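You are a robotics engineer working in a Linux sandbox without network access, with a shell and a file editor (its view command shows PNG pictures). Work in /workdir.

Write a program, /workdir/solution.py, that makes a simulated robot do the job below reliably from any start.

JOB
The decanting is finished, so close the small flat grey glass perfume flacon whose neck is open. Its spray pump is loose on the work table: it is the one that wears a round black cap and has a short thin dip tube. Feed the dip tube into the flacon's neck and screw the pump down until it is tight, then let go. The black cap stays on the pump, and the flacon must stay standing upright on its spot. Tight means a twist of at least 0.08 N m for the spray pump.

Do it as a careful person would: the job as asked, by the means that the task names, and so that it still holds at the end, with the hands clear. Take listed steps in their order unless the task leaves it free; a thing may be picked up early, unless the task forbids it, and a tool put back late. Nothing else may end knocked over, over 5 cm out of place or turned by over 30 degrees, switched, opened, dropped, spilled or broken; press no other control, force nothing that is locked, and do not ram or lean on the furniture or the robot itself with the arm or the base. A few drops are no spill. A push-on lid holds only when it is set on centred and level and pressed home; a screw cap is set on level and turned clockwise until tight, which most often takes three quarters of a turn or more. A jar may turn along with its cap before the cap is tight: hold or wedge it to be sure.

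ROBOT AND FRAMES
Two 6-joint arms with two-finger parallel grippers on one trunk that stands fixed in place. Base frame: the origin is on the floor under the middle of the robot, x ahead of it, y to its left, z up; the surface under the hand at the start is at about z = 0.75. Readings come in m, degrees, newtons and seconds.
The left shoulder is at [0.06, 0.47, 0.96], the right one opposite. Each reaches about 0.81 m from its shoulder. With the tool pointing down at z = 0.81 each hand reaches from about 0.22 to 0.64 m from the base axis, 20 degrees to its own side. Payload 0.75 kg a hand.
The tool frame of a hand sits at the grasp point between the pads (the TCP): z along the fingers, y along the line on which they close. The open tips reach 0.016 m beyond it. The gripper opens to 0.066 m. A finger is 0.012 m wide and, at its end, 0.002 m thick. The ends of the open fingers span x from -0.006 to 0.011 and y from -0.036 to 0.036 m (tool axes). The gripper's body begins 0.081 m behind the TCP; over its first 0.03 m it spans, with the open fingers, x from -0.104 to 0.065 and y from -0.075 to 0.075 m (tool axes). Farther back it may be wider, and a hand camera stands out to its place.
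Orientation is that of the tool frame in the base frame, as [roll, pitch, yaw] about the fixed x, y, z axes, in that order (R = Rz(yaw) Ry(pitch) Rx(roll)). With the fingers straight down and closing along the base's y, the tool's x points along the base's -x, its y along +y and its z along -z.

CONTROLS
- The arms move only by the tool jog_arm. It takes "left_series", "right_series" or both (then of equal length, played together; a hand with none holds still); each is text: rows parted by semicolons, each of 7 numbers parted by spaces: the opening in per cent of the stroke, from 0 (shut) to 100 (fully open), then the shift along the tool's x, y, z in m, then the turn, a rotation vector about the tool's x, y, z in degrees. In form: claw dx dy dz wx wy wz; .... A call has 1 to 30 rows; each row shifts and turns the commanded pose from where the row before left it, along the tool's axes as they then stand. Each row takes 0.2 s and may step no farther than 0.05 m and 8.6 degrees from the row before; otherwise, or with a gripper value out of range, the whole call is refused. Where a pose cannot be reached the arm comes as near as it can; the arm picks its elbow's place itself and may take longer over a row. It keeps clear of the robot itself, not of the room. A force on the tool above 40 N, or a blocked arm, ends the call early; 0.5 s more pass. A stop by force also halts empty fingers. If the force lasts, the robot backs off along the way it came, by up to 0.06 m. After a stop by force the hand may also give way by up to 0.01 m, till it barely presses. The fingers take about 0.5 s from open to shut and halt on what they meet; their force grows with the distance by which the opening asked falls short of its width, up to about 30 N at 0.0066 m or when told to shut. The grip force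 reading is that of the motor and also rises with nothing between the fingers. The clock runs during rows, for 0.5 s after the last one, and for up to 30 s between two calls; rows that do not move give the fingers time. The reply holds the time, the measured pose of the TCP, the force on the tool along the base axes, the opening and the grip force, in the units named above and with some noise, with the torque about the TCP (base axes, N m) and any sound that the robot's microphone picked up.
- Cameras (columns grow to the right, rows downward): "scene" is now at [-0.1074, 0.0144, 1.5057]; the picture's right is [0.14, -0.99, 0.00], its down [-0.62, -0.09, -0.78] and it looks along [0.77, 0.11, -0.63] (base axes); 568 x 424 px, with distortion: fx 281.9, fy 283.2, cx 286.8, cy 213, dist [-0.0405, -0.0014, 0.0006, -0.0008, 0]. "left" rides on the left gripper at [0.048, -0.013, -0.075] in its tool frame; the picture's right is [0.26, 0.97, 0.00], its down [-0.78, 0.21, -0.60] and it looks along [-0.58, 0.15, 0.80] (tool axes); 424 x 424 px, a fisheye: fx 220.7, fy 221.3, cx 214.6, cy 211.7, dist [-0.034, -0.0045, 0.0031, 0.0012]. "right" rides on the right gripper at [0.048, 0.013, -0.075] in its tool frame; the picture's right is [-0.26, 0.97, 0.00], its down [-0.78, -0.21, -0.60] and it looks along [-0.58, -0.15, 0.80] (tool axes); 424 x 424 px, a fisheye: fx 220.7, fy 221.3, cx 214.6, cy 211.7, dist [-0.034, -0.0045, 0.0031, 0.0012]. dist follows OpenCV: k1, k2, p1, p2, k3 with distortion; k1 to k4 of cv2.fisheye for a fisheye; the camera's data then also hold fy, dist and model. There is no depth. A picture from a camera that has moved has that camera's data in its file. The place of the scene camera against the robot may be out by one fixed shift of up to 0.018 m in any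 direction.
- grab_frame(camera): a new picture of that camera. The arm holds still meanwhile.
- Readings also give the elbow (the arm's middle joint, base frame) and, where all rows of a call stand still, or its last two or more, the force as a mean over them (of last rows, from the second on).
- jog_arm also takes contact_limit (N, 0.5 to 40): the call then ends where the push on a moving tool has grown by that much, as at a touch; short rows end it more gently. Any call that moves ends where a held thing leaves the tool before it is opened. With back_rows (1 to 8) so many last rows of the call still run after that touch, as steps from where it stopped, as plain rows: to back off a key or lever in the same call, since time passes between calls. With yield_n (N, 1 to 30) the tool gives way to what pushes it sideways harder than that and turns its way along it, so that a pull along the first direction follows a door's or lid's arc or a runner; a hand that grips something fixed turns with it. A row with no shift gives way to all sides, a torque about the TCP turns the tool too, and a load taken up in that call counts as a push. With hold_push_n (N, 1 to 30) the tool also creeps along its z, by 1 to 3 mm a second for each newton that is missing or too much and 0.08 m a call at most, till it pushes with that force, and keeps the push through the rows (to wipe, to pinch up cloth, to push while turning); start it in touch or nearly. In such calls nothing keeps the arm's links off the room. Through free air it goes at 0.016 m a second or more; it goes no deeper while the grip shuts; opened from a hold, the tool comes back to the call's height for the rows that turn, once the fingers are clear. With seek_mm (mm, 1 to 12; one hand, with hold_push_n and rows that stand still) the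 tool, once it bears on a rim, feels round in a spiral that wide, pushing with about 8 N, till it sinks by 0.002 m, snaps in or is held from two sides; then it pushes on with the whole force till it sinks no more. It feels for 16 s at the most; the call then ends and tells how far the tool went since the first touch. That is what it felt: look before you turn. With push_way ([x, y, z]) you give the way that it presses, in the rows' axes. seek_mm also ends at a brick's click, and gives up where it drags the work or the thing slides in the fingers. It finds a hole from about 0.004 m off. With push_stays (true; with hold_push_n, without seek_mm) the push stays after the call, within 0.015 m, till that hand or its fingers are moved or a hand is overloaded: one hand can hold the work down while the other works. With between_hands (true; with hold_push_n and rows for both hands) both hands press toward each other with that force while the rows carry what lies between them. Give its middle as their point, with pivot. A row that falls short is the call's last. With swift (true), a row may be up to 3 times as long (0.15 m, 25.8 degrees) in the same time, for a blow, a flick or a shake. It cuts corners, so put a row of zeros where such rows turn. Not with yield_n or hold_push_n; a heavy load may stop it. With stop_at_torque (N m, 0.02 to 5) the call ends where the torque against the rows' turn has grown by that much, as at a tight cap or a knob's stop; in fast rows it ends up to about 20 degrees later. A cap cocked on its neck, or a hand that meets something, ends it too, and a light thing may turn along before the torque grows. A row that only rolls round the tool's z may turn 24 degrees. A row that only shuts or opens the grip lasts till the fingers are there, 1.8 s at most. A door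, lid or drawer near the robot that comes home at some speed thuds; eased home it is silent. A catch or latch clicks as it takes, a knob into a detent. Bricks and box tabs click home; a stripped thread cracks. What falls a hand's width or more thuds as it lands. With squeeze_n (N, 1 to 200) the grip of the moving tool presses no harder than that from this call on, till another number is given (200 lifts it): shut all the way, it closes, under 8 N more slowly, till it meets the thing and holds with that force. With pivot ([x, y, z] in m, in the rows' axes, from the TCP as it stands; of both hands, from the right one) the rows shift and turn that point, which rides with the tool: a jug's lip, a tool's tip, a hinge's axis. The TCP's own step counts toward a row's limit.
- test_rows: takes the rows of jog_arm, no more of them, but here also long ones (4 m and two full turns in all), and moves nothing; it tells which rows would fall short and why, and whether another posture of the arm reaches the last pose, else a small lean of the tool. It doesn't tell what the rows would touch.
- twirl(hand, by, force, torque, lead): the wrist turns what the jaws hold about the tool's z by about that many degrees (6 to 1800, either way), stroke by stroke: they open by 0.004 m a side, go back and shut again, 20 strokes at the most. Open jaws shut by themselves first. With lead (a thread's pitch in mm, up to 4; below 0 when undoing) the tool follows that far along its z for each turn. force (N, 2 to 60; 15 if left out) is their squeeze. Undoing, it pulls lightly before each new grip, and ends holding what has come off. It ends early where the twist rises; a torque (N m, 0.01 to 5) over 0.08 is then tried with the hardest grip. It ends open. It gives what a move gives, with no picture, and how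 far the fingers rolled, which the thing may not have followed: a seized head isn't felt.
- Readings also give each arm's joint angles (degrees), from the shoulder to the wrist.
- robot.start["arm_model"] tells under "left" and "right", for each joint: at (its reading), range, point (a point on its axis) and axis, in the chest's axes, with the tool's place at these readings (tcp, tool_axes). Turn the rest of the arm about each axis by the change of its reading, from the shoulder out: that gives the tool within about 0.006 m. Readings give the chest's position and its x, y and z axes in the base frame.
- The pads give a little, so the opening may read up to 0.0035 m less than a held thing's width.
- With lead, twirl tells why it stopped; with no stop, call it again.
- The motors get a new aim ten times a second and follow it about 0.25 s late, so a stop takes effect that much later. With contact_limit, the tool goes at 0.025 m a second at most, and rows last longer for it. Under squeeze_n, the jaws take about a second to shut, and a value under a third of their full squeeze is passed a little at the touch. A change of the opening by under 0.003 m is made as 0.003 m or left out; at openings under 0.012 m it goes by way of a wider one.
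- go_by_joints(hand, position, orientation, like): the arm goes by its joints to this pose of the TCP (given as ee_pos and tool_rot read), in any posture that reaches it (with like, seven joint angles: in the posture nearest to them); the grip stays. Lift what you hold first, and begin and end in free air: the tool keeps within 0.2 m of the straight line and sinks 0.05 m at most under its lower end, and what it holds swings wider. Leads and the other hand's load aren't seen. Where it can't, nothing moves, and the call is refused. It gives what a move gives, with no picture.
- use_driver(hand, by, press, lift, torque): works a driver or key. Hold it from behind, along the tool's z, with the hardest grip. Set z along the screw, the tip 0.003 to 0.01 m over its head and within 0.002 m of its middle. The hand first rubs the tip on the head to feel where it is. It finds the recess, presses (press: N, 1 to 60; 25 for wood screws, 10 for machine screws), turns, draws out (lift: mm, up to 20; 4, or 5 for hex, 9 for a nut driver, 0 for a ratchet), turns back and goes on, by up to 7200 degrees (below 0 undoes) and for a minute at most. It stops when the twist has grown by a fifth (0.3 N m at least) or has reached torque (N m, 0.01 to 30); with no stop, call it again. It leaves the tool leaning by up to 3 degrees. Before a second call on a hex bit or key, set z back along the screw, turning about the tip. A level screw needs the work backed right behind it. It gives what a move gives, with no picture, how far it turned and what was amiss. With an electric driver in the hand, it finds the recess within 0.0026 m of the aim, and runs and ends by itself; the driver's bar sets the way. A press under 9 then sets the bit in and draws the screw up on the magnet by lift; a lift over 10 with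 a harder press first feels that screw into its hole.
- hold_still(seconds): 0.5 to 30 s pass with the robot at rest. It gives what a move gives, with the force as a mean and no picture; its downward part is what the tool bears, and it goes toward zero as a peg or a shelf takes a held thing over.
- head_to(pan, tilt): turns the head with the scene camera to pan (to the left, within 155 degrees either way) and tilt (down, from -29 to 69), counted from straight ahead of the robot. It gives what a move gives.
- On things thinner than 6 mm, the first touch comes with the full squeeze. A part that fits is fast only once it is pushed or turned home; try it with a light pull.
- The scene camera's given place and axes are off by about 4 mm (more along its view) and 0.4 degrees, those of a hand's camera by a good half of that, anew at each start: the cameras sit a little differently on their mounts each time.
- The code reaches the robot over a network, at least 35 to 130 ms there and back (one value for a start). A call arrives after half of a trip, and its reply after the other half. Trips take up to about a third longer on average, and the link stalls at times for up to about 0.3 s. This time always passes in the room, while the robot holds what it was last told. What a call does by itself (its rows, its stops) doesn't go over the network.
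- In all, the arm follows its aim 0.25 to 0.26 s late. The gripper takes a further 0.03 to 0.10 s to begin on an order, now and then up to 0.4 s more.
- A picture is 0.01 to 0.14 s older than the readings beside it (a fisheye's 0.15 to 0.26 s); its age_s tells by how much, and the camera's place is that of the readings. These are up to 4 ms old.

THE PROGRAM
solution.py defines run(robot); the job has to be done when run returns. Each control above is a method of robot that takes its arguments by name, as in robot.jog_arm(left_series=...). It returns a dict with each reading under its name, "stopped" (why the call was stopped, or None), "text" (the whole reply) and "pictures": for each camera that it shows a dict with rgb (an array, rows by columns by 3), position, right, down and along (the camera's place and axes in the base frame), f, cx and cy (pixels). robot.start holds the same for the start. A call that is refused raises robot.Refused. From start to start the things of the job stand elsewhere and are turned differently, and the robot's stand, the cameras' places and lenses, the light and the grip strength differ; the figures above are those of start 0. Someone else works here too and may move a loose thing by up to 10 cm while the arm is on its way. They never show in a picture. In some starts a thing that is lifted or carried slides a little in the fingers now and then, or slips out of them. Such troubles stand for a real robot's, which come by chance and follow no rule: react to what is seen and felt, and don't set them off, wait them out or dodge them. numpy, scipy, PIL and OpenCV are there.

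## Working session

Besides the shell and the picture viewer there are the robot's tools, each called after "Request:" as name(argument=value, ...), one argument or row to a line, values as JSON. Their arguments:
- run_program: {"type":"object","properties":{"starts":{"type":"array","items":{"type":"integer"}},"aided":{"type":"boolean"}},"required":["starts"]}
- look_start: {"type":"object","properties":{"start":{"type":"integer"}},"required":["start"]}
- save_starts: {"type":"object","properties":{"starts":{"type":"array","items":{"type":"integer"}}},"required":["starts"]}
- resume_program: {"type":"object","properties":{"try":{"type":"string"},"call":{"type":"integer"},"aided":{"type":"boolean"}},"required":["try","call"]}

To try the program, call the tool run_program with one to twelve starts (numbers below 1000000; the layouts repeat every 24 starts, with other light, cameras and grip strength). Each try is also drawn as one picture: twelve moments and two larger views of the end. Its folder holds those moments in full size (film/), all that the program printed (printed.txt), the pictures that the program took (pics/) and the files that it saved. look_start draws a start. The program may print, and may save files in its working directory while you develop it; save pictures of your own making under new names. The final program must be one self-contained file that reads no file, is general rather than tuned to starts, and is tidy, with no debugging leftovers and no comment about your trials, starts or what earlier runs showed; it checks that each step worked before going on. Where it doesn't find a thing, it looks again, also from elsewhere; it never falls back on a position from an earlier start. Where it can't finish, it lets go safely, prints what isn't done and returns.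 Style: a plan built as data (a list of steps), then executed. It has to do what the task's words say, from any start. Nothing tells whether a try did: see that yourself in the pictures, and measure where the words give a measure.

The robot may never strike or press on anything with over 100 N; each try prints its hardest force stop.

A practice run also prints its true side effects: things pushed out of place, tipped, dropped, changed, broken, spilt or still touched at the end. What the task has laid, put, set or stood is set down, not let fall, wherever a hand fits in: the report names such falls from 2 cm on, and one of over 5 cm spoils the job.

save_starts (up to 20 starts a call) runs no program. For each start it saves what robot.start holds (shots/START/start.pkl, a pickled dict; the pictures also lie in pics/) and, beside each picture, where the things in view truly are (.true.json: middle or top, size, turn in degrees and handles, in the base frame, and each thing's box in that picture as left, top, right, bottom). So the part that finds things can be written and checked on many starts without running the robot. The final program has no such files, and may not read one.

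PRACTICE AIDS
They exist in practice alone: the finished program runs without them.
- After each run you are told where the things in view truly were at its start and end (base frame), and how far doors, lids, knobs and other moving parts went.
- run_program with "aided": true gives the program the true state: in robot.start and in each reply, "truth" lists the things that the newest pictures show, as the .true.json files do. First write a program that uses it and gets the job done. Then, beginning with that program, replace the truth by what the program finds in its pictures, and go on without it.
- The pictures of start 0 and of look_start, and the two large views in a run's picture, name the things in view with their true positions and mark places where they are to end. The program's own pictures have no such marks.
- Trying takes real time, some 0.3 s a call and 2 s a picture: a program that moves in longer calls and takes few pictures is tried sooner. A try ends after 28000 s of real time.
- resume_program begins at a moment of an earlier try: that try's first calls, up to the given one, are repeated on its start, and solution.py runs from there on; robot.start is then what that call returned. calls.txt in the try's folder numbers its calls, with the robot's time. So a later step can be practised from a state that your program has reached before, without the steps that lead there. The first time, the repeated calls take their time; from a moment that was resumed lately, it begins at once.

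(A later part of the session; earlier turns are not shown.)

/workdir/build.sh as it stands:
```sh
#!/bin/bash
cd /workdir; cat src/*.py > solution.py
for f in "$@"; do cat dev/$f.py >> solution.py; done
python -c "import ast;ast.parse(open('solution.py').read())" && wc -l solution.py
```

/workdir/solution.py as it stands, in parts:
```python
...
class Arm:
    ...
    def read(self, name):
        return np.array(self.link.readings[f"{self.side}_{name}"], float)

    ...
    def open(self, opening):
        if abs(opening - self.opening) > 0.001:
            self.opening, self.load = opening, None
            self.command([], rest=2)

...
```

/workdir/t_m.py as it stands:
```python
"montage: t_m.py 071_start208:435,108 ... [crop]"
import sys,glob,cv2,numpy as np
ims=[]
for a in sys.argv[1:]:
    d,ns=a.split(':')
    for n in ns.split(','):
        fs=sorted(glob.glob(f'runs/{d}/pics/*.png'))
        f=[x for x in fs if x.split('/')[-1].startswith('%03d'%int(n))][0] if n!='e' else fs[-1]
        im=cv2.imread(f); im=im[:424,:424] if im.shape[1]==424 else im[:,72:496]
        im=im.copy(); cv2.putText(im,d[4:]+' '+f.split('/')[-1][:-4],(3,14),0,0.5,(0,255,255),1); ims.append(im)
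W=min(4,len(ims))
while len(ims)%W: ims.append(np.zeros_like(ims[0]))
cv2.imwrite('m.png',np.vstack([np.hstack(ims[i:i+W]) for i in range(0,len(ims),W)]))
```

```bash
cd /workdir; ./build.sh; rm -rf src_079; cp -r src src_079; cp solution.py solution_079.py; awk 'length>120' solution.py; python -m pyflakes solution.py 2>&1 | head; grep -n "truth\|pickle\|open(['\"]\|debug\|trial\|layout" solution.py; python - <<'EOF'
import ast,re
src=open('/workdir/solution.py').read(); t=ast.parse(src)
names=set()
for n in ast.walk(t):
    if isinstance(n,(ast.FunctionDef,ast.ClassDef)): names.add(n.name)
for n in t.body:
    if isinstance(n,ast.Assign):
        for x in ast.walk(n.targets[0]):
            if isinstance(x,ast.Name): names.add(x.id)
print([n for n in names if len(re.findall(r'\b'+n+r'\b',src))<2])
EOF
sed -n '/^# -* the job/,/^class Job/p' solution.py; sed -n '/def slide_costs/,/def pick_up/p' solution.py
```

```text
1842 solution.py
python3.13: No module named pyflakes
[]
# ---------------------------------------------------------------- the job

WORK_CENTRE, WORK_HALF = np.array([0.42, 0.0, TABLE]), (0.23, 0.32)
COMB = list(product((0.34, 0.49), (0.0, 0.17, -0.17)))
MIDWAY = np.array([0.33, 0.0, TABLE])   # both arms reach here
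AROUND = np.arange(0, 360, 10)
FEED_GRIP = (FEED_SLANT, 180)
ON_TOP = 0.018 * UP                     # from a grip round the lying cap to fingertips that rest on it
BEHIND = CAP_HALF + 0.007               # this far from its middle they pass its end
SLIDES = np.outer((-1, 1), np.arange(0.025, 0.09, 0.01)).ravel()        # counted toward the tube
STAND_OFF = 0.05                        # from this far back the feeding hand sees the whole flacon
SCREW_OPENING = 0.046
DRIFT = 0.007                           # a flacon dragged farther than this is slid back
THREAD = 400                            # degrees that take the pump past the end of its thread
PUSH, FIRM_PUSH = 9, 17                 # N; they keep the flacon from turning, yet do not prise the cap off the pump
PULL = -3                               # this takes the flacon's weight off the table
FACING = 12                             # degrees by which the flacon may end turned
PROOF_TWIST, PROOF = 98, 10             # degrees of a quick twist, and how many of them the flacon must follow
LAST_TWIST = 117

# The cap sits on the pump by friction: the faster it slips round, the more twist it passes on, up to a limit.
Speed = namedtuple("Speed", "step pace")
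SLOW, BRISK, QUICK = Speed(14, 0.6), Speed(9, 3.0), Speed(14, 3.0)

# What has become of the pump.
LOST, HEMMED, AWKWARD = "still loose", "lying too near the flacon", "lying awkwardly"
CARRIED, HANDY = "being moved", "lying within reach"
HELD, SUNK, ON_NECK = "in the hand", "held on the neck", "loose on the neck"
THREADED, SLIPPING, HOME = "on the thread", "not turning with its cap", "screwed home but not tight"
ASKEW, TIGHT, DONE = "tight on a flacon that has turned", "tight but unchecked", "done"

Grip = namedtuple("Grip", "cost arm angles")


class Job:
    def slide_costs(self, arm, grip):
        """How poorly each of the slides would get the pump clear, with the fingers that push it at these angles."""
        (cap, tube), gap, forward = self.lying(), self.table.from_flacon, np.sign(SLIDES)
        track = cap + np.linspace(0, SLIDES, 10)[..., None] * heading(tube)
        behind = np.outer(forward, BEHIND * heading(tube))
        hand = np.maximum(*(self.grip_cost(arm, place - behind + ON_TOP, tube, *grip) for place in (cap, track[-1])))
        return (hand + (grip[0] / 30) ** 2 + shortfall(grip[0] * forward, 0, 5) + (SLIDES / 0.08) ** 2
                + shortfall(gap(cap + 0.025 * grip_pose(cap, tube, *grip)[1][:, 0]), 0.02, 0.006)
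                + shortfall(gap(track[-1]), 0.055, 0.007)
                + shortfall(gap(track).min(0), min(gap(cap), CAP_RADIUS + 0.005), 0.001)
                + shortfall(gap(track + TUBE_END * heading(tube)).min(0), 0.008, 0.001) * (forward > 0))

    def plan_slide(self):
        """The ways to push the pump along its axis, with the fingertips across it and the camera on the open side."""
        grips = list(product(range(-30, 31, 10), (90, 270), range(-24, 25, 8)))
        return [Grip(self.slide_costs(arm, grip).min(), arm, grip) for arm, grip in product(self.arms, grips)]

    def hover_over_pump(self, planner):
        """Hover over the pump and plan anew by what the hand sees, until the plan holds; gives its arm and grip.

        The arms disagree a little on where things are, so the one that is there is favoured more and more."""
        def ready(plan):
            return plan.arm is arm and length(turn_vector(grip_pose(*self.lying(), *plan.angles)[1] @ axes.T)) < 16

        plan = min(planner(), key=lambda plan: plan.cost)
        for favour in (3, 6, 12, 24, 48):
            cost, arm, grip = plan
            cheapest([cost], "take the pump")
            self.park(self.other(arm))
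            cap, tube = self.lying()
            place, axes = grip_pose(cap, tube, *grip)
            place = place + (TABLE + 0.018 + HOVER - place[2]) * upward(axes)
            roomy = self.table.gap(balls(arm, arm.linkage.joints(place, axes), FULL_OPENING)) > 0.02
            arm.open(FULL_OPENING if roomy else PICK_OPENING)
            self.travel(arm, place, axes)
            view = arm.view()
            self.blind.append(axes)
            self.sight_pump(view)
            self.blind.pop()
            flacon, error = search_flacon(view, self.pump.place, 0.12)[0], self.pump.place - cap
            if flacon.score > FLACON_SURE:
                self.table.flacon = flacon
            elif length(error) < 0.02:
                self.table.flacon = self.table.flacon._replace(place=self.table.flacon.place + error * LEVEL)
            plan = min(planner(), key=lambda plan: plan.cost - favour * (int(plan.arm is arm) + ready(plan)))
            if ready(plan) and length(error) < 0.03 and np.isfinite(plan.cost):
                return arm, plan.angles
        raise Setback("the hand does not come to rest over the pump")

    def slide_clear(self):
        """Feel for the cap's height, set the fingertips behind it and push it along until there is room to grip it."""
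        arm, grip = self.hover_over_pump(self.plan_slide)
        self.slides += 1
        arm.shut(30)
        for height, within, doubt in ((0.045, 0.003, 0.004), (0.018, 0.0015, 0.003)):
            place, axes = grip_pose(*self.lying(), *grip)
            arm.move(place + ON_TOP + height * upward(axes), axes, within)
            self.follow_pump(arm.view(), doubt)
        cap, tube = self.lying()
        way = SLIDES[cheapest(self.slide_costs(arm, grip), "slide the pump")] * heading(tube)
        if not arm.lower(0.03, pose=grip_pose(cap + ON_TOP, tube, *grip)):
            raise Setback("the cap is not under the fingers")
        top, back = arm.place, -BEHIND * unit(way)
        for offset in (0.006 * UP, 0.006 * UP + back, back - 0.006 * UP):
            arm.move(top + offset, axes, 0.0015)
        arm.move(top + 0.7 * back - 0.006 * UP + way, axes, pace=0.2)
        self.pump, self.state = self.pump._replace(place=cap + way), LOST
        arm.move(arm.place + 0.06 * UP + 0.5 * back)
        arm.open(PICK_OPENING)
        self.sight_pump(arm.view())
        self.judge_lie()

    def pick_up(self, planner, state):
```

Request:
run_program(
  starts=[252,253,254,255,256,257,258,259,260,261,262,267],
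)

```text
start 252: the program ran to its end; ended at 431 s after 290 calls; force stops 0; side effects: none; picture: runs/079_start252/film.png
truly, at the start (base frame, m): small perfume flacon middle [0.431, -0.113, 0.776], turned -173.0 degrees; round flacon cap middle [0.474, 0.02, 0.76], turned -114.0 degrees; toner cap middle [0.601, -0.264, 0.918], turned 178.0 degrees; test tube middle [0.6, 0.117, 0.832], turned 90.0 degrees; test tube middle [0.598, 0.092, 0.832], turned 90.0 degrees; test tube middle [0.602, 0.142, 0.832], turned 90.0 degrees; test tube middle [0.596, 0.067, 0.832], turned 90.0 degrees; test tube middle [0.603, 0.167, 0.832], turned 90.0 degrees; toner bottle middle [0.601, -0.264, 0.835], turned 178.0 degrees; test tube rack middle [0.613, 0.104, 0.786], turned 86.0 degrees; flacon cap middle [0.579, -0.179, 0.764], turned 93.0 degrees; sample cap middle [0.633, -0.239, 0.815], turned 90.0 degrees; flacon cap middle [0.583, -0.071, 0.764], turned 84.0 degrees; dropper cap middle [0.646, -0.001, 0.806], turned 125.0 degrees; sample cap middle [0.642, -0.261, 0.814], turned 90.0 degrees; dropper cap middle [0.666, 0.034, 0.804], turned 120.0 degrees
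truly, at the end (base frame, m): small perfume flacon middle [0.437, -0.115, 0.776], turned -175.0 degrees; large storage basket middle [0.476, 0.482, 0.83], turned 89.0 degrees; lettered box lid middle [0.472, -0.504, 0.778], turned 91.0 degrees; toner cap middle [0.601, -0.264, 0.918], turned 178.0 degrees; flat gift box middle [0.472, -0.504, 0.77], turned 91.0 degrees; round flacon cap middle [0.437, -0.115, 0.809], turned 64.0 degrees; toner bottle middle [0.601, -0.264, 0.835], turned 178.0 degrees; slim glass vial middle [0.63, 0.346, 0.819], turned 88.0 degrees; slim glass vial middle [0.631, 0.364, 0.819], turned 88.0 degrees; test tube middle [0.603, 0.167, 0.832], turned 90.0 degrees; test tube middle [0.602, 0.142, 0.832], turned 90.0 degrees; flacon cap middle [0.579, -0.179, 0.764], turned 93.0 degrees; square sample cap middle [0.632, 0.165, 0.838], turned 98.0 degrees; test tube middle [0.6, 0.117, 0.832], turned 90.0 degrees
truly, parts that move: silver button slides from 0 (shut) to 3 (open) mm: -0 at the start, -0 to -0 on the way, -0 at the end
raise the hands
look at the neck
find the flacon
find the pump
take the pump to move it
lay the pump within reach
take the pump to feed it
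hold the pump over the neck
aim the tube at the mouth
feed the tube into the neck
sink the pump onto the neck
leave the pump on the neck
bring the fingers round the cap
start the pump on its thread
screw the pump down
check that the pump is home
tighten the pump
  under 17 N the flacon followed by 2 of 117 degrees
turn the flacon to face as it did
let go
look at the closed flacon
done: the pump is tight on the flacon

start 253: the program ran to its end; ended at 459 s after 318 calls; force stops 0; side effects: none; picture: runs/079_start253/film.png
truly, at the start (base frame, m): small perfume flacon middle [0.46, -0.119, 0.776], turned 79.0 degrees; toner cap middle [0.601, -0.264, 0.918], turned 178.0 degrees; toner bottle middle [0.601, -0.264, 0.835], turned 178.0 degrees; spray pump middle [0.451, 0.03, 0.76], turned -114.0 degrees; round flacon cap middle [0.474, 0.02, 0.76], turned -114.0 degrees; test tube middle [0.596, 0.067, 0.832], turned 90.0 degrees; test tube middle [0.598, 0.092, 0.832], turned 90.0 degrees; test tube middle [0.6, 0.117, 0.832], turned 90.0 degrees; flacon cap middle [0.579, -0.179, 0.764], turned 93.0 degrees; test tube middle [0.602, 0.142, 0.832], turned 90.0 degrees; test tube middle [0.603, 0.167, 0.832], turned 90.0 degrees; lettered box lid middle [0.472, -0.504, 0.778], turned 91.0 degrees; flat gift box middle [0.472, -0.504, 0.77], turned 91.0 degrees; green perfume flacon middle [0.631, -0.176, 0.764], turned 93.0 degrees; test tube rack middle [0.613, 0.104, 0.786], turned 86.0 degrees; flacon cap middle [0.583, -0.071, 0.764], turned 84.0 degrees
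truly, at the end (base frame, m): small perfume flacon middle [0.461, -0.122, 0.776], turned 77.0 degrees; large storage basket middle [0.476, 0.482, 0.83], turned 89.0 degrees; lettered box lid middle [0.472, -0.504, 0.778], turned 91.0 degrees; toner cap middle [0.601, -0.264, 0.918], turned 178.0 degrees; flat gift box middle [0.472, -0.504, 0.77], turned 91.0 degrees; round flacon cap middle [0.461, -0.122, 0.809], turned -83.0 degrees; toner bottle middle [0.601, -0.264, 0.835], turned 178.0 degrees; slim glass vial middle [0.631, 0.364, 0.819], turned 88.0 degrees; slim glass vial middle [0.63, 0.346, 0.819], turned 88.0 degrees; test tube middle [0.603, 0.167, 0.832], turned 90.0 degrees; flacon cap middle [0.579, -0.179, 0.764], turned 93.0 degrees; test tube middle [0.602, 0.142, 0.832], turned 90.0 degrees; white-capped sample tube middle [0.633, -0.239, 0.781], turned 90.0 degrees; square sample cap middle [0.632, 0.165, 0.838], turned 98.0 degrees
truly, parts that move: silver button slides from 0 (shut) to 3 (open) mm: -0 at the start, -0 to -0 on the way, -0 at the end
raise the hands
look at the neck
find the flacon
find the pump
take the pump to move it
lay the pump within reach
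take the pump to feed it
hold the pump over the neck
aim the tube at the mouth
feed the tube into the neck
sink the pump onto the neck
leave the pump on the neck
bring the fingers round the cap
start the pump on its thread
screw the pump down
check that the pump is home
tighten the pump
  under 17 N the flacon followed by 9 of 117 degrees
turn the flacon to face as it did
let go
look at the closed flacon
done: the pump is tight on the flacon

start 254: the program ran to its end; ended at 433 s after 290 calls; force stops 0; side effects: none; picture: runs/079_start254/film.png
truly, at the start (base frame, m): small perfume flacon middle [0.43, -0.06, 0.776], turned -81.0 degrees; toner cap middle [0.651, -0.314, 0.918], turned 178.0 degrees; toner bottle middle [0.651, -0.314, 0.835], turned 178.0 degrees; flacon cap middle [0.629, -0.229, 0.764], turned 93.0 degrees; sample cap middle [0.683, -0.289, 0.815], turned 90.0 degrees; white-capped sample tube middle [0.683, -0.289, 0.781], turned 90.0 degrees; flacon cap middle [0.633, -0.121, 0.764], turned 84.0 degrees; green perfume flacon middle [0.681, -0.226, 0.764], turned 93.0 degrees; round flacon cap middle [0.524, -0.03, 0.76], turned -114.0 degrees; spray pump middle [0.501, -0.02, 0.76], turned -114.0 degrees; black perfume flacon middle [0.686, -0.127, 0.764], turned 84.0 degrees; dropper cap middle [0.696, -0.051, 0.806], turned 125.0 degrees; lettered box lid middle [0.522, -0.554, 0.778], turned 91.0 degrees; test tube middle [0.646, 0.017, 0.832], turned 90.0 degrees; flat gift box middle [0.522, -0.554, 0.77], turned 91.0 degrees; dropper bottle middle [0.696, -0.051, 0.785], turned 125.0 degrees
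truly, at the end (base frame, m): small perfume flacon middle [0.436, -0.066, 0.776], turned -77.0 degrees; large storage basket middle [0.526, 0.432, 0.83], turned 89.0 degrees; sample cap middle [0.54, 0.5, 0.818], turned 90.0 degrees; sample cap middle [0.565, 0.475, 0.818], turned 90.0 degrees; toner cap middle [0.651, -0.314, 0.918], turned 178.0 degrees; lettered box lid middle [0.522, -0.554, 0.778], turned 91.0 degrees; round flacon cap middle [0.436, -0.066, 0.809], turned -167.0 degrees; flat gift box middle [0.522, -0.554, 0.77], turned 91.0 degrees; toner bottle middle [0.651, -0.314, 0.835], turned 178.0 degrees
raise the hands
look at the neck
find the flacon
find the pump
take the pump to move it
lay the pump within reach
take the pump to feed it
hold the pump over the neck
aim the tube at the mouth
feed the tube into the neck
sink the pump onto the neck
leave the pump on the neck
bring the fingers round the cap
start the pump on its thread
screw the pump down
check that the pump is home
tighten the pump
  under 17 N the flacon followed by 24 of 117 degrees
  under 19 N the flacon followed by 8 of 117 degrees
turn the flacon to face as it did
let go
look at the closed flacon
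done: the pump is tight on the flacon

start 255: the program ran to its end; ended at 436 s after 291 calls; force stops 0; side effects: none; picture: runs/079_start255/film.png
truly, at the start (base frame, m): small perfume flacon middle [0.306, -0.095, 0.776], turned 145.0 degrees; toner cap middle [0.601, -0.314, 0.918], turned 178.0 degrees; toner bottle middle [0.601, -0.314, 0.835], turned 178.0 degrees; sample cap middle [0.633, -0.289, 0.815], turned 90.0 degrees; flacon cap middle [0.579, -0.229, 0.764], turned 93.0 degrees; white-capped sample tube middle [0.633, -0.289, 0.781], turned 90.0 degrees; round flacon cap middle [0.474, -0.03, 0.76], turned -114.0 degrees; lettered box lid middle [0.472, -0.554, 0.778], turned 91.0 degrees; green perfume flacon middle [0.631, -0.226, 0.764], turned 93.0 degrees; flacon cap middle [0.583, -0.121, 0.764], turned 84.0 degrees; test tube middle [0.596, 0.017, 0.832], turned 90.0 degrees; test tube middle [0.598, 0.042, 0.832], turned 90.0 degrees; test tube middle [0.6, 0.067, 0.832], turned 90.0 degrees; test tube middle [0.602, 0.092, 0.832], turned 90.0 degrees; flat gift box middle [0.472, -0.554, 0.77], turned 91.0 degrees; test tube middle [0.603, 0.117, 0.832], turned 90.0 degrees
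truly, at the end (base frame, m): small perfume flacon middle [0.311, -0.094, 0.776], turned 140.0 degrees; large storage basket middle [0.476, 0.432, 0.83], turned 89.0 degrees; sample cap middle [0.515, 0.475, 0.818], turned 90.0 degrees; white wiping cloth middle [0.475, 0.37, 0.754], its own corners [[0.538, 0.313, 0.754], [0.521, 0.442, 0.754], [0.412, 0.427, 0.754], [0.43, 0.298, 0.755]], 100% lying open; toner cap middle [0.601, -0.314, 0.918], turned 178.0 degrees; round flacon cap middle [0.311, -0.094, 0.809], turned 8.0 degrees; lettered box lid middle [0.472, -0.554, 0.778], turned 91.0 degrees; flat gift box middle [0.472, -0.554, 0.77], turned 91.0 degrees; toner bottle middle [0.601, -0.314, 0.835], turned 178.0 degrees; slim glass vial middle [0.631, 0.314, 0.819], turned 88.0 degrees; slim glass vial middle [0.63, 0.296, 0.819], turned 88.0 degrees; flacon cap middle [0.579, -0.229, 0.764], turned 93.0 degrees; white-capped sample tube middle [0.633, -0.289, 0.781], turned 90.0 degrees
raise the hands
look at the neck
find the flacon
find the pump
take the pump to move it
lay the pump within reach
take the pump to feed it
hold the pump over the neck
aim the tube at the mouth
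feed the tube into the neck
sink the pump onto the neck
leave the pump on the neck
bring the fingers round the cap
start the pump on its thread
screw the pump down
check that the pump is home
tighten the pump
  under 17 N the flacon followed by 14 of 117 degrees
turn the flacon to face as it did
let go
look at the closed flacon
done: the pump is tight on the flacon

start 256: the program ran to its end; ended at 667 s after 441 calls; force stops 0; side effects: none; picture: runs/079_start256/film.png
truly, at the start (base frame, m): small perfume flacon middle [0.48, -0.025, 0.776], turned -42.0 degrees; round flacon cap middle [0.474, 0.07, 0.76], turned -114.0 degrees; toner cap middle [0.601, -0.214, 0.918], turned 178.0 degrees; test tube middle [0.6, 0.167, 0.832], turned 90.0 degrees; test tube middle [0.598, 0.142, 0.832], turned 90.0 degrees; test tube middle [0.602, 0.192, 0.832], turned 90.0 degrees; test tube middle [0.596, 0.117, 0.832], turned 90.0 degrees; test tube middle [0.603, 0.217, 0.832], turned 90.0 degrees; toner bottle middle [0.601, -0.214, 0.835], turned 178.0 degrees; flacon cap middle [0.579, -0.129, 0.764], turned 93.0 degrees; test tube rack middle [0.613, 0.154, 0.786], turned 86.0 degrees; flacon cap middle [0.583, -0.021, 0.764], turned 84.0 degrees; dropper cap middle [0.646, 0.049, 0.806], turned 125.0 degrees; sample cap middle [0.633, -0.189, 0.815], turned 90.0 degrees; dropper cap middle [0.666, 0.084, 0.804], turned 120.0 degrees
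truly, at the end (base frame, m): small perfume flacon middle [0.479, -0.023, 0.776], turned -47.0 degrees; lettered box lid middle [0.472, -0.454, 0.778], turned 91.0 degrees; large storage basket middle [0.476, 0.532, 0.83], turned 89.0 degrees; flat gift box middle [0.472, -0.454, 0.77], turned 91.0 degrees; toner cap middle [0.601, -0.214, 0.918], turned 178.0 degrees; sample cap middle [0.49, 0.6, 0.818], turned 90.0 degrees; test tube middle [0.603, 0.217, 0.832], turned 90.0 degrees; slim glass vial middle [0.63, 0.396, 0.819], turned 88.0 degrees; toner bottle middle [0.601, -0.214, 0.835], turned 178.0 degrees; slim glass vial middle [0.631, 0.414, 0.819], turned 88.0 degrees; test tube middle [0.602, 0.192, 0.832], turned 90.0 degrees; test tube middle [0.6, 0.167, 0.832], turned 90.0 degrees; test tube middle [0.598, 0.142, 0.832], turned 90.0 degrees; test tube middle [0.596, 0.117, 0.832], turned 90.0 degrees; sample cap middle [0.642, -0.211, 0.814], turned 90.0 degrees; sample cap middle [0.633, -0.189, 0.815], turned 90.0 degrees
truly, parts that move: silver button slides from 0 (shut) to 3 (open) mm: -0 at the start, -0 to -0 on the way, -0 at the end
raise the hands
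look at the neck
find the flacon
find the pump
take the pump to move it
lay the pump within reach
take the pump to feed it
hold the pump over the neck
setback: the flacon is not where it was seen
raise the hands
find the flacon
hold the pump over the neck
aim the tube at the mouth
setback: the neck or the tube is out of sight
raise the hands
find the flacon
lay the pump within reach
take the pump to feed it
hold the pump over the neck
aim the tube at the mouth
setback: the neck or the tube is out of sight
raise the hands
find the flacon
hold the pump over the neck
aim the tube at the mouth
feed the tube into the neck
sink the pump onto the neck
leave the pump on the neck
bring the fingers round the cap
start the pump on its thread
screw the pump down
check that the pump is home
tighten the pump
  under 17 N the flacon followed by 4 of 70 degrees
turn the flacon to face as it did
let go
look at the closed flacon
done: the pump is tight on the flacon

start 257: the program ran to its end; ended at 410 s after 271 calls; force stops 0; side effects: none; picture: runs/079_start257/film.png
truly, at the start (base frame, m): small perfume flacon middle [0.343, 0.01, 0.776], turned 51.0 degrees; test tube middle [0.653, 0.167, 0.832], turned 90.0 degrees; round flacon cap middle [0.524, 0.02, 0.76], turned -114.0 degrees; test tube middle [0.652, 0.142, 0.832], turned 90.0 degrees; test tube middle [0.65, 0.117, 0.832], turned 90.0 degrees; test tube middle [0.648, 0.092, 0.832], turned 90.0 degrees; test tube middle [0.646, 0.067, 0.832], turned 90.0 degrees; test tube rack middle [0.663, 0.104, 0.786], turned 86.0 degrees; white wiping cloth middle [0.525, 0.42, 0.754], its own corners [[0.588, 0.363, 0.754], [0.571, 0.492, 0.754], [0.462, 0.477, 0.754], [0.48, 0.348, 0.755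]], 100% lying open; toner cap middle [0.651, -0.264, 0.918], turned 178.0 degrees; large storage basket middle [0.526, 0.482, 0.83], turned 89.0 degrees; slim glass vial middle [0.68, 0.346, 0.819], turned 88.0 degrees; slim glass vial middle [0.681, 0.364, 0.819], turned 88.0 degrees; dropper cap middle [0.696, -0.001, 0.806], turned 125.0 degrees; flacon cap middle [0.633, -0.071, 0.764], turned 84.0 degrees; dropper cap middle [0.716, 0.034, 0.804], turned 120.0 degrees
truly, at the end (base frame, m): small perfume flacon middle [0.35, 0.012, 0.776], turned 54.0 degrees; large storage basket middle [0.526, 0.482, 0.83], turned 89.0 degrees; white wiping cloth middle [0.525, 0.42, 0.754], its own corners [[0.588, 0.363, 0.754], [0.571, 0.492, 0.754], [0.462, 0.477, 0.754], [0.48, 0.348, 0.755]], 100% lying open; lettered box lid middle [0.522, -0.504, 0.778], turned 91.0 degrees; flat gift box middle [0.522, -0.504, 0.77], turned 91.0 degrees; toner cap middle [0.651, -0.264, 0.918], turned 178.0 degrees; round flacon cap middle [0.35, 0.012, 0.809], turned 37.0 degrees; toner bottle middle [0.651, -0.264, 0.835], turned 178.0 degrees; slim glass vial middle [0.681, 0.364, 0.819], turned 88.0 degrees; slim glass vial middle [0.68, 0.346, 0.819], turned 88.0 degrees
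raise the hands
look at the neck
find the flacon
find the pump
take the pump to move it
lay the pump within reach
take the pump to feed it
hold the pump over the neck
aim the tube at the mouth
feed the tube into the neck
sink the pump onto the neck
leave the pump on the neck
bring the fingers round the cap
start the pump on its thread
screw the pump down
check that the pump is home
tighten the pump
  under 17 N the flacon followed by 6 of 117 degrees
turn the flacon to face as it did
let go
look at the closed flacon
done: the pump is tight on the flacon

start 258: the program ran to its end; ended at 461 s after 337 calls; force stops 0; side effects: none; picture: runs/079_start258/film.png
truly, at the start (base frame, m): small perfume flacon middle [0.407, 0.001, 0.776], turned 63.0 degrees; round flacon cap middle [0.474, 0.02, 0.76], turned -114.0 degrees; test tube middle [0.6, 0.117, 0.832], turned 90.0 degrees; test tube middle [0.598, 0.092, 0.832], turned 90.0 degrees; test tube middle [0.602, 0.142, 0.832], turned 90.0 degrees; test tube middle [0.596, 0.067, 0.832], turned 90.0 degrees; test tube middle [0.603, 0.167, 0.832], turned 90.0 degrees; test tube rack middle [0.613, 0.104, 0.786], turned 86.0 degrees; toner cap middle [0.601, -0.264, 0.918], turned 178.0 degrees; dropper cap middle [0.646, -0.001, 0.806], turned 125.0 degrees; dropper cap middle [0.666, 0.034, 0.804], turned 120.0 degrees; flacon cap middle [0.583, -0.071, 0.764], turned 84.0 degrees; white wiping cloth middle [0.475, 0.42, 0.754], its own corners [[0.538, 0.363, 0.754], [0.521, 0.492, 0.754], [0.412, 0.477, 0.754], [0.43, 0.348, 0.755]], 100% lying open; dropper bottle middle [0.646, -0.001, 0.785], turned 125.0 degrees; slim glass vial middle [0.63, 0.346, 0.819], turned 88.0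 degrees; large storage basket middle [0.476, 0.482, 0.83], turned 89.0 degrees
truly, at the end (base frame, m): small perfume flacon middle [0.41, -0.004, 0.776], turned 66.0 degrees; large storage basket middle [0.476, 0.482, 0.83], turned 89.0 degrees; lettered box lid middle [0.472, -0.504, 0.778], turned 91.0 degrees; toner cap middle [0.601, -0.264, 0.918], turned 178.0 degrees; flat gift box middle [0.472, -0.504, 0.77], turned 91.0 degrees; toner bottle middle [0.601, -0.264, 0.835], turned 178.0 degrees; slim glass vial middle [0.63, 0.346, 0.819], turned 88.0 degrees; slim glass vial middle [0.631, 0.364, 0.819], turned 88.0 degrees; test tube middle [0.603, 0.167, 0.832], turned 90.0 degrees; sample cap middle [0.633, -0.239, 0.815], turned 90.0 degrees; test tube middle [0.602, 0.142, 0.832], turned 90.0 degrees; flacon cap middle [0.579, -0.179, 0.764], turned 93.0 degrees; round flacon cap middle [0.41, -0.004, 0.809], turned -108.0 degrees; square sample cap middle [0.632, 0.165, 0.838], turned 98.0 degrees; white-capped sample tube middle [0.633, -0.239, 0.781], turned 90.0 degrees; test tube middle [0.6, 0.117, 0.832], turned 90.0 degrees
raise the hands
look at the neck
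find the flacon
find the pump
take the pump to move it
lay the pump within reach
take the pump to feed it
hold the pump over the neck
aim the tube at the mouth
feed the tube into the neck
sink the pump onto the neck
leave the pump on the neck
bring the fingers round the cap
start the pump on its thread
screw the pump down
check that the pump is home
tighten the pump
  under 17 N the flacon followed by 20 of 90 degrees
  under 19 N the flacon followed by 12 of 90 degrees
turn the flacon to face as it did
let go
look at the closed flacon
done: the pump is tight on the flacon

start 259: the program ran to its end; ended at 828 s after 420 calls; force stops 0; side effects: none; picture: runs/079_start259/film.png
truly, at the start (base frame, m): small perfume flacon middle [0.409, -0.114, 0.776], turned 80.0 degrees; round flacon cap middle [0.474, 0.02, 0.76], turned -114.0 degrees; test tube middle [0.596, 0.067, 0.832], turned 90.0 degrees; test tube middle [0.598, 0.092, 0.832], turned 90.0 degrees; test tube middle [0.6, 0.117, 0.832], turned 90.0 degrees; test tube middle [0.602, 0.142, 0.832], turned 90.0 degrees; test tube middle [0.603, 0.167, 0.832], turned 90.0 degrees; square sample cap middle [0.631, 0.14, 0.842], turned 86.0 degrees; square sample cap middle [0.632, 0.165, 0.838], turned 98.0 degrees; test tube rack middle [0.613, 0.104, 0.786], turned 86.0 degrees; dropper cap middle [0.646, -0.001, 0.806], turned 125.0 degrees; flacon cap middle [0.583, -0.071, 0.764], turned 84.0 degrees; dropper cap middle [0.666, 0.034, 0.804], turned 120.0 degrees; dropper bottle middle [0.646, -0.001, 0.785], turned 125.0 degrees; toner cap middle [0.601, -0.264, 0.918], turned 178.0 degrees; dropper bottle middle [0.666, 0.034, 0.783], turned 120.0 degrees
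truly, at the end (base frame, m): small perfume flacon middle [0.419, -0.138, 0.776], turned 39.0 degrees; large storage basket middle [0.476, 0.482, 0.83], turned 89.0 degrees; round flacon cap middle [0.405, -0.14, 0.822], turned 76.0 degrees; lettered box lid middle [0.472, -0.504, 0.778], turned 91.0 degrees; white wiping cloth middle [0.475, 0.42, 0.754], its own corners [[0.538, 0.363, 0.754], [0.521, 0.492, 0.754], [0.412, 0.477, 0.754], [0.43, 0.348, 0.755]], 100% lying open; toner cap middle [0.601, -0.264, 0.918], turned 178.0 degrees; flat gift box middle [0.472, -0.504, 0.77], turned 91.0 degrees; toner bottle middle [0.601, -0.264, 0.835], turned 178.0 degrees; slim glass vial middle [0.63, 0.346, 0.819], turned 88.0 degrees; slim glass vial middle [0.631, 0.364, 0.819], turned 88.0 degrees; test tube middle [0.603, 0.167, 0.832], turned 90.0 degrees; sample cap middle [0.633, -0.239, 0.815], turned 90.0 degrees; sample cap middle [0.642, -0.261, 0.814], turned 90.0 degrees; test tube middle [0.602, 0.142, 0.832], turned 90.0 degrees; flacon cap middle [0.579, -0.179, 0.764], turned 93.0 degrees; square sample cap middle [0.632, 0.165, 0.838], turned 98.0 degrees
truly, parts that move: silver button slides from 0 (shut) to 3 (open) mm: -0 at the start, -0 to -0 on the way, -0 at the end
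raise the hands
look at the neck
find the flacon
find the pump
take the pump to move it
lay the pump within reach
take the pump to feed it
hold the pump over the neck
aim the tube at the mouth
feed the tube into the neck
sink the pump onto the neck
setback: the left arm was stopped: stopped in row 2 (left hand): the held thing left the tool; the commanded pose is now the measured one
raise the hands
look at the neck
find the flacon
find the pump
bring the fingers round the cap
setback: the cap is not to be seen on the flacon
raise the hands
look at the neck
bring the fingers round the cap
start the pump on its thread
setback: the cap is not to be seen on the flacon
raise the hands
look at the neck
find the flacon
find the pump
bring the fingers round the cap
setback: the cap is not to be seen on the flacon
raise the hands
look at the neck
bring the fingers round the cap
setback: the cap is not to be seen on the flacon
raise the hands
look at the neck
find the flacon
find the pump
setback: the pump is not to be seen on the table
raise the hands
look at the neck
find the flacon
find the pump
setback: the pump is not to be seen on the table
raise the hands
look at the neck
find the flacon
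find the pump
take the pump to move it
setback: the pump is not where it was seen
raise the hands
look at the neck
find the flacon
find the pump
take the pump to move it
setback: the pump is not where it was seen
raise the hands
look at the neck
bring the fingers round the cap
setback: the cap is not to be seen on the flacon
raise the hands
look at the neck
find the flacon
find the pump
bring the fingers round the cap
setback: the cap is not to be seen on the flacon
raise the hands
look at the neck
bring the fingers round the cap
setback: the cap is not to be seen on the flacon
raise the hands
look at the neck
find the flacon
find the pump
setback: the pump is not to be seen on the table
raise the hands
look at the neck
find the flacon
find the pump
setback: the pump is not to be seen on the table
raise the hands
take the hands away
not done: the pump is still loose

start 260: the program ran to its end; ended at 444 s after 307 calls; force stops 0; side effects: none; picture: runs/079_start260/film.png
truly, at the start (base frame, m): small perfume flacon middle [0.494, -0.136, 0.776], turned -18.0 degrees; toner cap middle [0.601, -0.314, 0.918], turned 178.0 degrees; toner bottle middle [0.601, -0.314, 0.835], turned 178.0 degrees; sample cap middle [0.633, -0.289, 0.815], turned 90.0 degrees; flacon cap middle [0.579, -0.229, 0.764], turned 93.0 degrees; white-capped sample tube middle [0.633, -0.289, 0.781], turned 90.0 degrees; green perfume flacon middle [0.631, -0.226, 0.764], turned 93.0 degrees; flacon cap middle [0.583, -0.121, 0.764], turned 84.0 degrees; lettered box lid middle [0.472, -0.554, 0.778], turned 91.0 degrees; round flacon cap middle [0.474, -0.03, 0.76], turned -114.0 degrees; black perfume flacon middle [0.636, -0.127, 0.764], turned 84.0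 degrees; flat gift box middle [0.472, -0.554, 0.77], turned 91.0 degrees; test tube middle [0.598, 0.042, 0.832], turned 90.0 degrees; test tube middle [0.596, 0.017, 0.832], turned 90.0 degrees; test tube middle [0.6, 0.067, 0.832], turned 90.0 degrees; dropper cap middle [0.646, -0.051, 0.806], turned 125.0 degrees
truly, at the end (base frame, m): small perfume flacon middle [0.494, -0.139, 0.776], turned -20.0 degrees; large storage basket middle [0.476, 0.432, 0.83], turned 89.0 degrees; sample cap middle [0.515, 0.475, 0.818], turned 90.0 degrees; toner cap middle [0.601, -0.314, 0.918], turned 178.0 degrees; lettered box lid middle [0.472, -0.554, 0.778], turned 91.0 degrees; flat gift box middle [0.472, -0.554, 0.77], turned 91.0 degrees; round flacon cap middle [0.494, -0.139, 0.809], turned -71.0 degrees; toner bottle middle [0.601, -0.314, 0.835], turned 178.0 degrees; sample cap middle [0.633, -0.289, 0.815], turned 90.0 degrees; slim glass vial middle [0.631, 0.314, 0.819], turned 88.0 degrees; slim glass vial middle [0.63, 0.296, 0.819], turned 88.0 degrees; flacon cap middle [0.579, -0.229, 0.764], turned 93.0 degrees; sample cap middle [0.642, -0.311, 0.814], turned 90.0 degrees; wide sample cap middle [0.658, -0.31, 0.813], turned 90.0 degrees; white-capped sample tube middle [0.633, -0.289, 0.781], turned 90.0 degrees; yellow-capped sample tube middle [0.642, -0.311, 0.781], turned 90.0 degrees
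truly, parts that move: silver button slides from 0 (shut) to 3 (open) mm: -0 at the start, -0 to -0 on the way, -0 at the end
raise the hands
look at the neck
find the flacon
find the pump
take the pump to move it
lay the pump within reach
take the pump to feed it
hold the pump over the neck
aim the tube at the mouth
feed the tube into the neck
sink the pump onto the neck
leave the pump on the neck
bring the fingers round the cap
start the pump on its thread
screw the pump down
check that the pump is home
tighten the pump
  under 17 N the flacon followed by 21 of 117 degrees
turn the flacon to face as it did
let go
look at the closed flacon
done: the pump is tight on the flacon

start 261: the program ran to its end; ended at 437 s after 306 calls; force stops 0; side effects: none; picture: runs/079_start261/film.png
truly, at the start (base frame, m): small perfume flacon middle [0.333, -0.023, 0.776], turned -29.0 degrees; toner cap middle [0.601, -0.264, 0.918], turned 178.0 degrees; toner bottle middle [0.601, -0.264, 0.835], turned 178.0 degrees; flacon cap middle [0.579, -0.179, 0.764], turned 93.0 degrees; round flacon cap middle [0.474, 0.02, 0.76], turned -114.0 degrees; sample cap middle [0.633, -0.239, 0.815], turned 90.0 degrees; test tube middle [0.6, 0.117, 0.832], turned 90.0 degrees; test tube middle [0.602, 0.142, 0.832], turned 90.0 degrees; test tube middle [0.598, 0.092, 0.832], turned 90.0 degrees; flacon cap middle [0.583, -0.071, 0.764], turned 84.0 degrees; test tube middle [0.603, 0.167, 0.832], turned 90.0 degrees; test tube middle [0.596, 0.067, 0.832], turned 90.0 degrees; white-capped sample tube middle [0.633, -0.239, 0.781], turned 90.0 degrees; green perfume flacon middle [0.631, -0.176, 0.764], turned 93.0 degrees; test tube rack middle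 [0.613, 0.104, 0.786], turned 86.0 degrees; dropper cap middle [0.647, 0.0, 0.806], turned 125.0 degrees
truly, at the end (base frame, m): small perfume flacon middle [0.336, -0.022, 0.776], turned -24.0 degrees; large storage basket middle [0.476, 0.482, 0.83], turned 89.0 degrees; lettered box lid middle [0.472, -0.504, 0.778], turned 91.0 degrees; toner cap middle [0.601, -0.264, 0.918], turned 178.0 degrees; flat gift box middle [0.472, -0.504, 0.77], turned 91.0 degrees; toner bottle middle [0.601, -0.264, 0.835], turned 178.0 degrees; round flacon cap middle [0.336, -0.022, 0.809], turned 10.0 degrees; slim glass vial middle [0.631, 0.365, 0.819], turned 88.0 degrees; slim glass vial middle [0.63, 0.346, 0.819], turned 88.0 degrees; test tube middle [0.603, 0.167, 0.832], turned 90.0 degrees; flacon cap middle [0.579, -0.179, 0.764], turned 93.0 degrees; test tube middle [0.602, 0.142, 0.832], turned 90.0 degrees
raise the hands
look at the neck
find the flacon
find the pump
take the pump to move it
lay the pump within reach
take the pump to feed it
hold the pump over the neck
aim the tube at the mouth
feed the tube into the neck
sink the pump onto the neck
leave the pump on the neck
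bring the fingers round the cap
start the pump on its thread
screw the pump down
check that the pump is home
tighten the pump
  under 17 N the flacon followed by 6 of 117 degrees
turn the flacon to face as it did
let go
look at the closed flacon
done: the pump is tight on the flacon

start 262: the program ran to its end; ended at 426 s after 293 calls; force stops 0; side effects: none; picture: runs/079_start262/film.png
truly, at the start (base frame, m): small perfume flacon middle [0.34, 0.069, 0.776], turned 49.0 degrees; large storage basket middle [0.476, 0.482, 0.83], turned 89.0 degrees; slim glass vial middle [0.63, 0.346, 0.819], turned 88.0 degrees; slim glass vial middle [0.631, 0.365, 0.819], turned 88.0 degrees; test tube middle [0.603, 0.167, 0.832], turned 90.0 degrees; white wiping cloth middle [0.475, 0.42, 0.754], its own corners [[0.538, 0.364, 0.754], [0.52, 0.492, 0.754], [0.411, 0.477, 0.754], [0.429, 0.348, 0.755]], 100% lying open; slim glass vial middle [0.633, 0.383, 0.819], turned 88.0 degrees; test tube middle [0.602, 0.142, 0.832], turned 90.0 degrees; slim glass vial middle [0.635, 0.402, 0.819], turned 88.0 degrees; sample cap middle [0.45, 0.52, 0.818], turned 90.0 degrees; slim glass vial middle [0.637, 0.421, 0.819], turned 88.0 degrees; test tube middle [0.6, 0.117, 0.832], turned 90.0 degrees; slim glass vial middle [0.636, 0.44, 0.819], turned 88.0 degrees; sample cap middle [0.515, 0.525, 0.818], turned 90.0 degrees; slim glass vial middle [0.636, 0.459, 0.819], turned 88.0 degrees; test tube middle [0.598, 0.092, 0.832], turned 90.0 degrees
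truly, at the end (base frame, m): small perfume flacon middle [0.342, 0.071, 0.776], turned 54.0 degrees; large storage basket middle [0.476, 0.482, 0.83], turned 89.0 degrees; lettered box lid middle [0.472, -0.504, 0.778], turned 91.0 degrees; toner cap middle [0.601, -0.264, 0.918], turned 178.0 degrees; flat gift box middle [0.472, -0.504, 0.77], turned 91.0 degrees; round flacon cap middle [0.342, 0.071, 0.809], turned 2.0 degrees; toner bottle middle [0.601, -0.264, 0.835], turned 178.0 degrees; slim glass vial middle [0.63, 0.346, 0.819], turned 88.0 degrees; slim glass vial middle [0.631, 0.365, 0.819], turned 88.0 degrees; slim glass vial middle [0.633, 0.383, 0.819], turned 88.0 degrees; slim glass vial middle [0.635, 0.402, 0.819], turned 88.0 degrees; slim glass vial middle [0.637, 0.421, 0.819], turned 88.0 degrees; test tube middle [0.603, 0.167, 0.832], turned 90.0 degrees; test tube middle [0.602, 0.142, 0.832], turned 90.0 degrees; sample cap middle [0.633, -0.239, 0.815], turned 90.0 degrees; flacon cap middle [0.579, -0.179, 0.764], turned 93.0 degrees
raise the hands
look at the neck
find the flacon
find the pump
take the pump to move it
lay the pump within reach
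take the pump to feed it
hold the pump over the neck
aim the tube at the mouth
feed the tube into the neck
sink the pump onto the neck
leave the pump on the neck
bring the fingers round the cap
start the pump on its thread
screw the pump down
check that the pump is home
tighten the pump
  under 17 N the flacon followed by 5 of 117 degrees
turn the flacon to face as it did
let go
look at the closed flacon
done: the pump is tight on the flacon

start 267: the program ran to its end; ended at 532 s after 397 calls; force stops 0; side effects: none; picture: runs/079_start267/film.png
truly, at the start (base frame, m): small perfume flacon middle [0.439, 0.066, 0.776], turned -93.0 degrees; test tube middle [0.6, 0.167, 0.832], turned 90.0 degrees; test tube middle [0.602, 0.192, 0.832], turned 90.0 degrees; test tube middle [0.598, 0.142, 0.832], turned 90.0 degrees; test tube middle [0.603, 0.217, 0.832], turned 90.0 degrees; test tube middle [0.596, 0.117, 0.832], turned 90.0 degrees; spray pump middle [0.474, 0.082, 0.76], turned -164.0 degrees; round flacon cap middle [0.481, 0.058, 0.76], turned -164.0 degrees; toner cap middle [0.601, -0.214, 0.918], turned 178.0 degrees; test tube rack middle [0.613, 0.154, 0.786], turned 86.0 degrees; dropper cap middle [0.646, 0.049, 0.806], turned 125.0 degrees; toner bottle middle [0.601, -0.214, 0.835], turned 178.0 degrees; dropper cap middle [0.666, 0.084, 0.804], turned 120.0 degrees; flacon cap middle [0.579, -0.129, 0.764], turned 93.0 degrees; sample cap middle [0.633, -0.189, 0.815], turned 90.0 degrees; flacon cap middle [0.583, -0.021, 0.764], turned 84.0 degrees
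truly, at the end (base frame, m): small perfume flacon middle [0.436, 0.065, 0.776], turned -92.0 degrees; lettered box lid middle [0.472, -0.454, 0.778], turned 91.0 degrees; large storage basket middle [0.476, 0.532, 0.83], turned 89.0 degrees; flat gift box middle [0.472, -0.454, 0.77], turned 91.0 degrees; toner cap middle [0.601, -0.214, 0.918], turned 178.0 degrees; round flacon cap middle [0.436, 0.065, 0.809], turned -163.0 degrees; test tube middle [0.603, 0.217, 0.832], turned 90.0 degrees; slim glass vial middle [0.63, 0.396, 0.819], turned 88.0 degrees; test tube middle [0.602, 0.192, 0.832], turned 90.0 degrees; toner bottle middle [0.601, -0.214, 0.835], turned 178.0 degrees; slim glass vial middle [0.631, 0.414, 0.819], turned 88.0 degrees; slim glass vial middle [0.633, 0.433, 0.819], turned 88.0 degrees; test tube middle [0.6, 0.167, 0.832], turned 90.0 degrees; slim glass vial middle [0.635, 0.452, 0.819], turned 88.0 degrees; square sample cap middle [0.632, 0.215, 0.838], turned 98.0 degrees; slim glass vial middle [0.637, 0.471, 0.819], turned 88.0 degrees
truly, parts that move: silver button slides from 0 (shut) to 3 (open) mm: -0 at the start, -0 to -0 on the way, -0 at the end
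raise the hands
look at the neck
find the flacon
find the pump
slide the pump clear of the flacon
take the pump to move it
setback: the left arm was stopped: stopped in row 5 (left hand): the held thing left the tool; the commanded pose is now the measured one
raise the hands
look at the neck
find the flacon
find the pump
take the pump to move it
lay the pump within reach
setback: the right arm was stopped: stopped in row 4 (right hand): the held thing left the tool; the commanded pose is now the measured one
raise the hands
look at the neck
find the flacon
find the pump
take the pump to move it
lay the pump within reach
take the pump to feed it
hold the pump over the neck
aim the tube at the mouth
feed the tube into the neck
sink the pump onto the neck
leave the pump on the neck
bring the fingers round the cap
start the pump on its thread
screw the pump down
check that the pump is home
tighten the pump
  under 17 N the flacon followed by 7 of 117 degrees
turn the flacon to face as it did
let go
look at the closed flacon
done: the pump is tight on the flacon
```

```bash
cd /workdir; ls runs/079_start259/pics | grep png | tr '\n' ' '; ls runs/079_start256/pics | grep png | tail -2; grep -n "left the tool" -B12 runs/079_start259/calls.txt | cut -c1-200 | head -30
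```

```text
000_left.png 000_right.png 000_scene.png 005_scene.png 007_right.png 012_left.png 014_left.png 018_left.png 021_left.png 024_left.png 051_left.png 055_left.png 056_left.png 060_left.png 077_left.png 083_left.png 087_left.png 090_left.png 094_left.png 107_left.png 111_left.png 116_right.png 117_left.png 120_left.png 121_left.png 122_right.png 127_left.png 128_right.png 131_left.png 132_right.png 139_left.png 140_right.png 141_left.png 142_right.png 150_left.png 151_right.png 169_right.png 173_scene.png 175_right.png 177_right.png 180_right.png 184_right.png 187_right.png 192_right.png 194_right.png 196_right.png 201_right.png 203_right.png 205_right.png 225_right.png 230_right.png 233_scene.png 235_right.png 239_left.png 242_left.png 245_right.png 247_right.png 250_right.png 254_right.png 256_right.png 258_right.png 261_scene.png 263_right.png 265_right.png 267_right.png 270_right.png 273_left.png 275_left.png 277_left.png 281_right.png 283_right.png 286_left.png 290_right.png 292_right.png 295_scene.png 297_right.png 299_right.png 301_right.png 305_left.png 307_left.png 309_left.png 312_right.png 314_right.png 318_left.png 321_right.png 323_right.png 326_scene.png 328_right.png 330_right.png 333_right.png 335_right.png 339_left.png 341_left.png 344_right.png 346_right.png 349_right.png 353_right.png 356_scene.png 358_right.png 360_right.png 362_right.png 364_right.png 366_right.png 371_right.png 374_right.png 376_right.png 379_scene.png 381_right.png 383_right.png 386_left.png 388_left.png 390_left.png 394_right.png 396_right.png 398_right.png 400_right.png 403_right.png 406_right.png 409_scene.png 411_right.png 413_right.png 415_right.png 417_right.png 419_right.png 421_right.png 425_left.png 428_right.png 430_right.png 433_left.png 436_right.png 438_right.png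 442_scene.png 444_right.png 446_right.png 448_right.png 450_right.png 452_right.png 455_left.png 459_right.png 462_left.png 464_left.png 467_right.png 481_right.png
488_left.png
```

View /workdir/runs/079_start259/film.png

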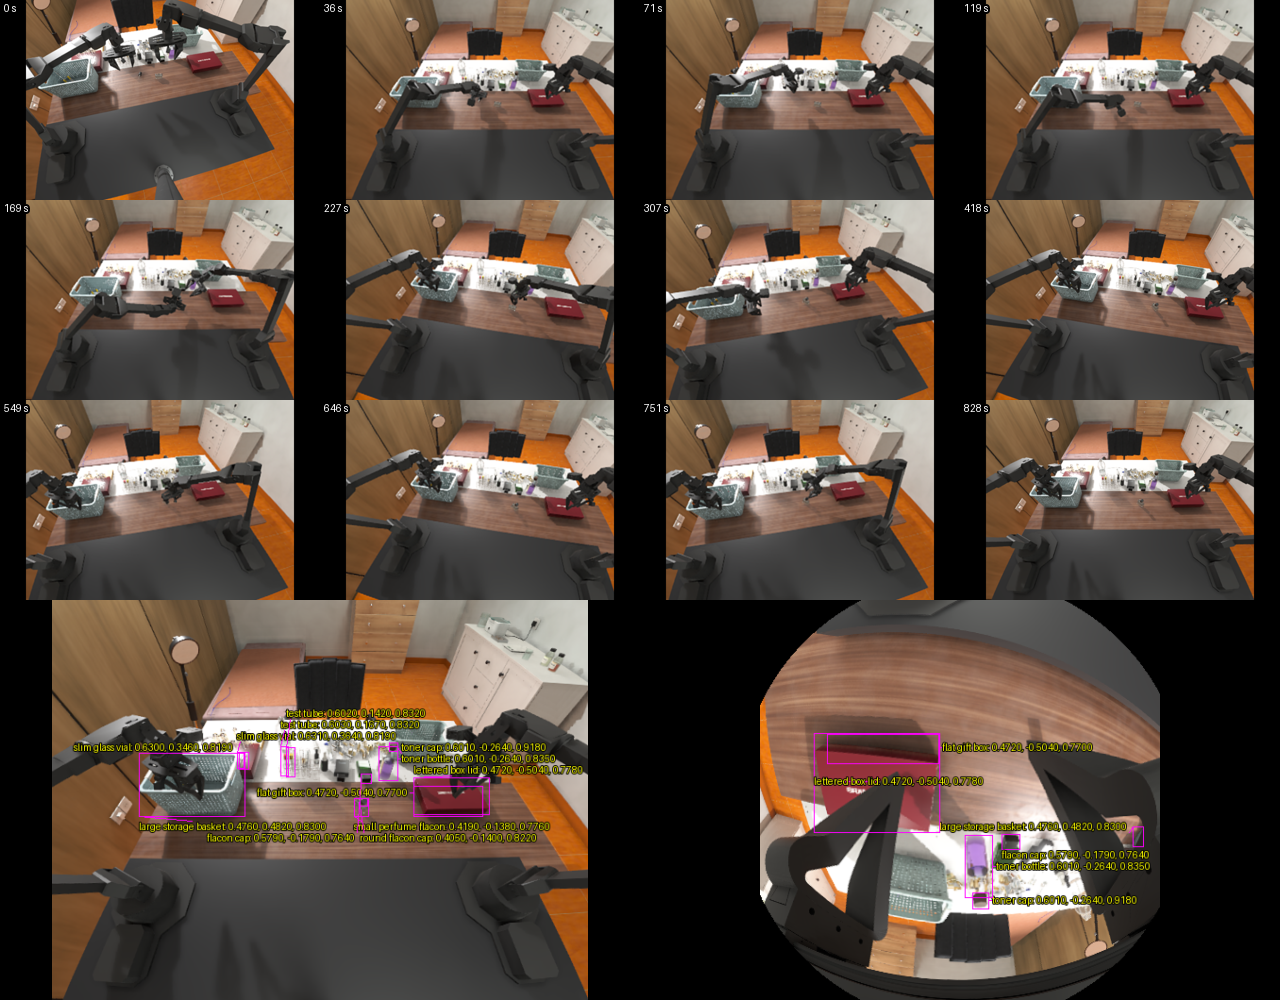

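```bash
cd /workdir; python t_m.py 079_start259:150,151,169,175,177,180,187,192,194,205,225 079_start256:e; sed -n 125,150p runs/079_start259/calls.txt | cut -c1-160
```

```text
125 173.3 s grab_frame
126 173.8 s grab_frame
127 175.1 s jog_arm
128 176.2 s jog_arm
129 177.2 s jog_arm
130 178.4 s jog_arm
131 179.5 s jog_arm
132 180.6 s jog_arm
133 181.6 s jog_arm
134 182.7 s jog_arm
135 184.4 s jog_arm
136 185.4 s jog_arm
137 186.7 s jog_arm
138 188.3 s jog_arm
139 190.0 s jog_arm
140 195.1 s jog_arm
141 197.3 s jog_arm
142 197.4 s grab_frame
143 202.3 s jog_arm
144 203.5 s head_to
145 203.7 s grab_frame
146 207.5 s jog_arm
147 207.6 s grab_frame
148 212.2 s jog_arm
149 212.3 s grab_frame
150 214.9 s jog_arm
```

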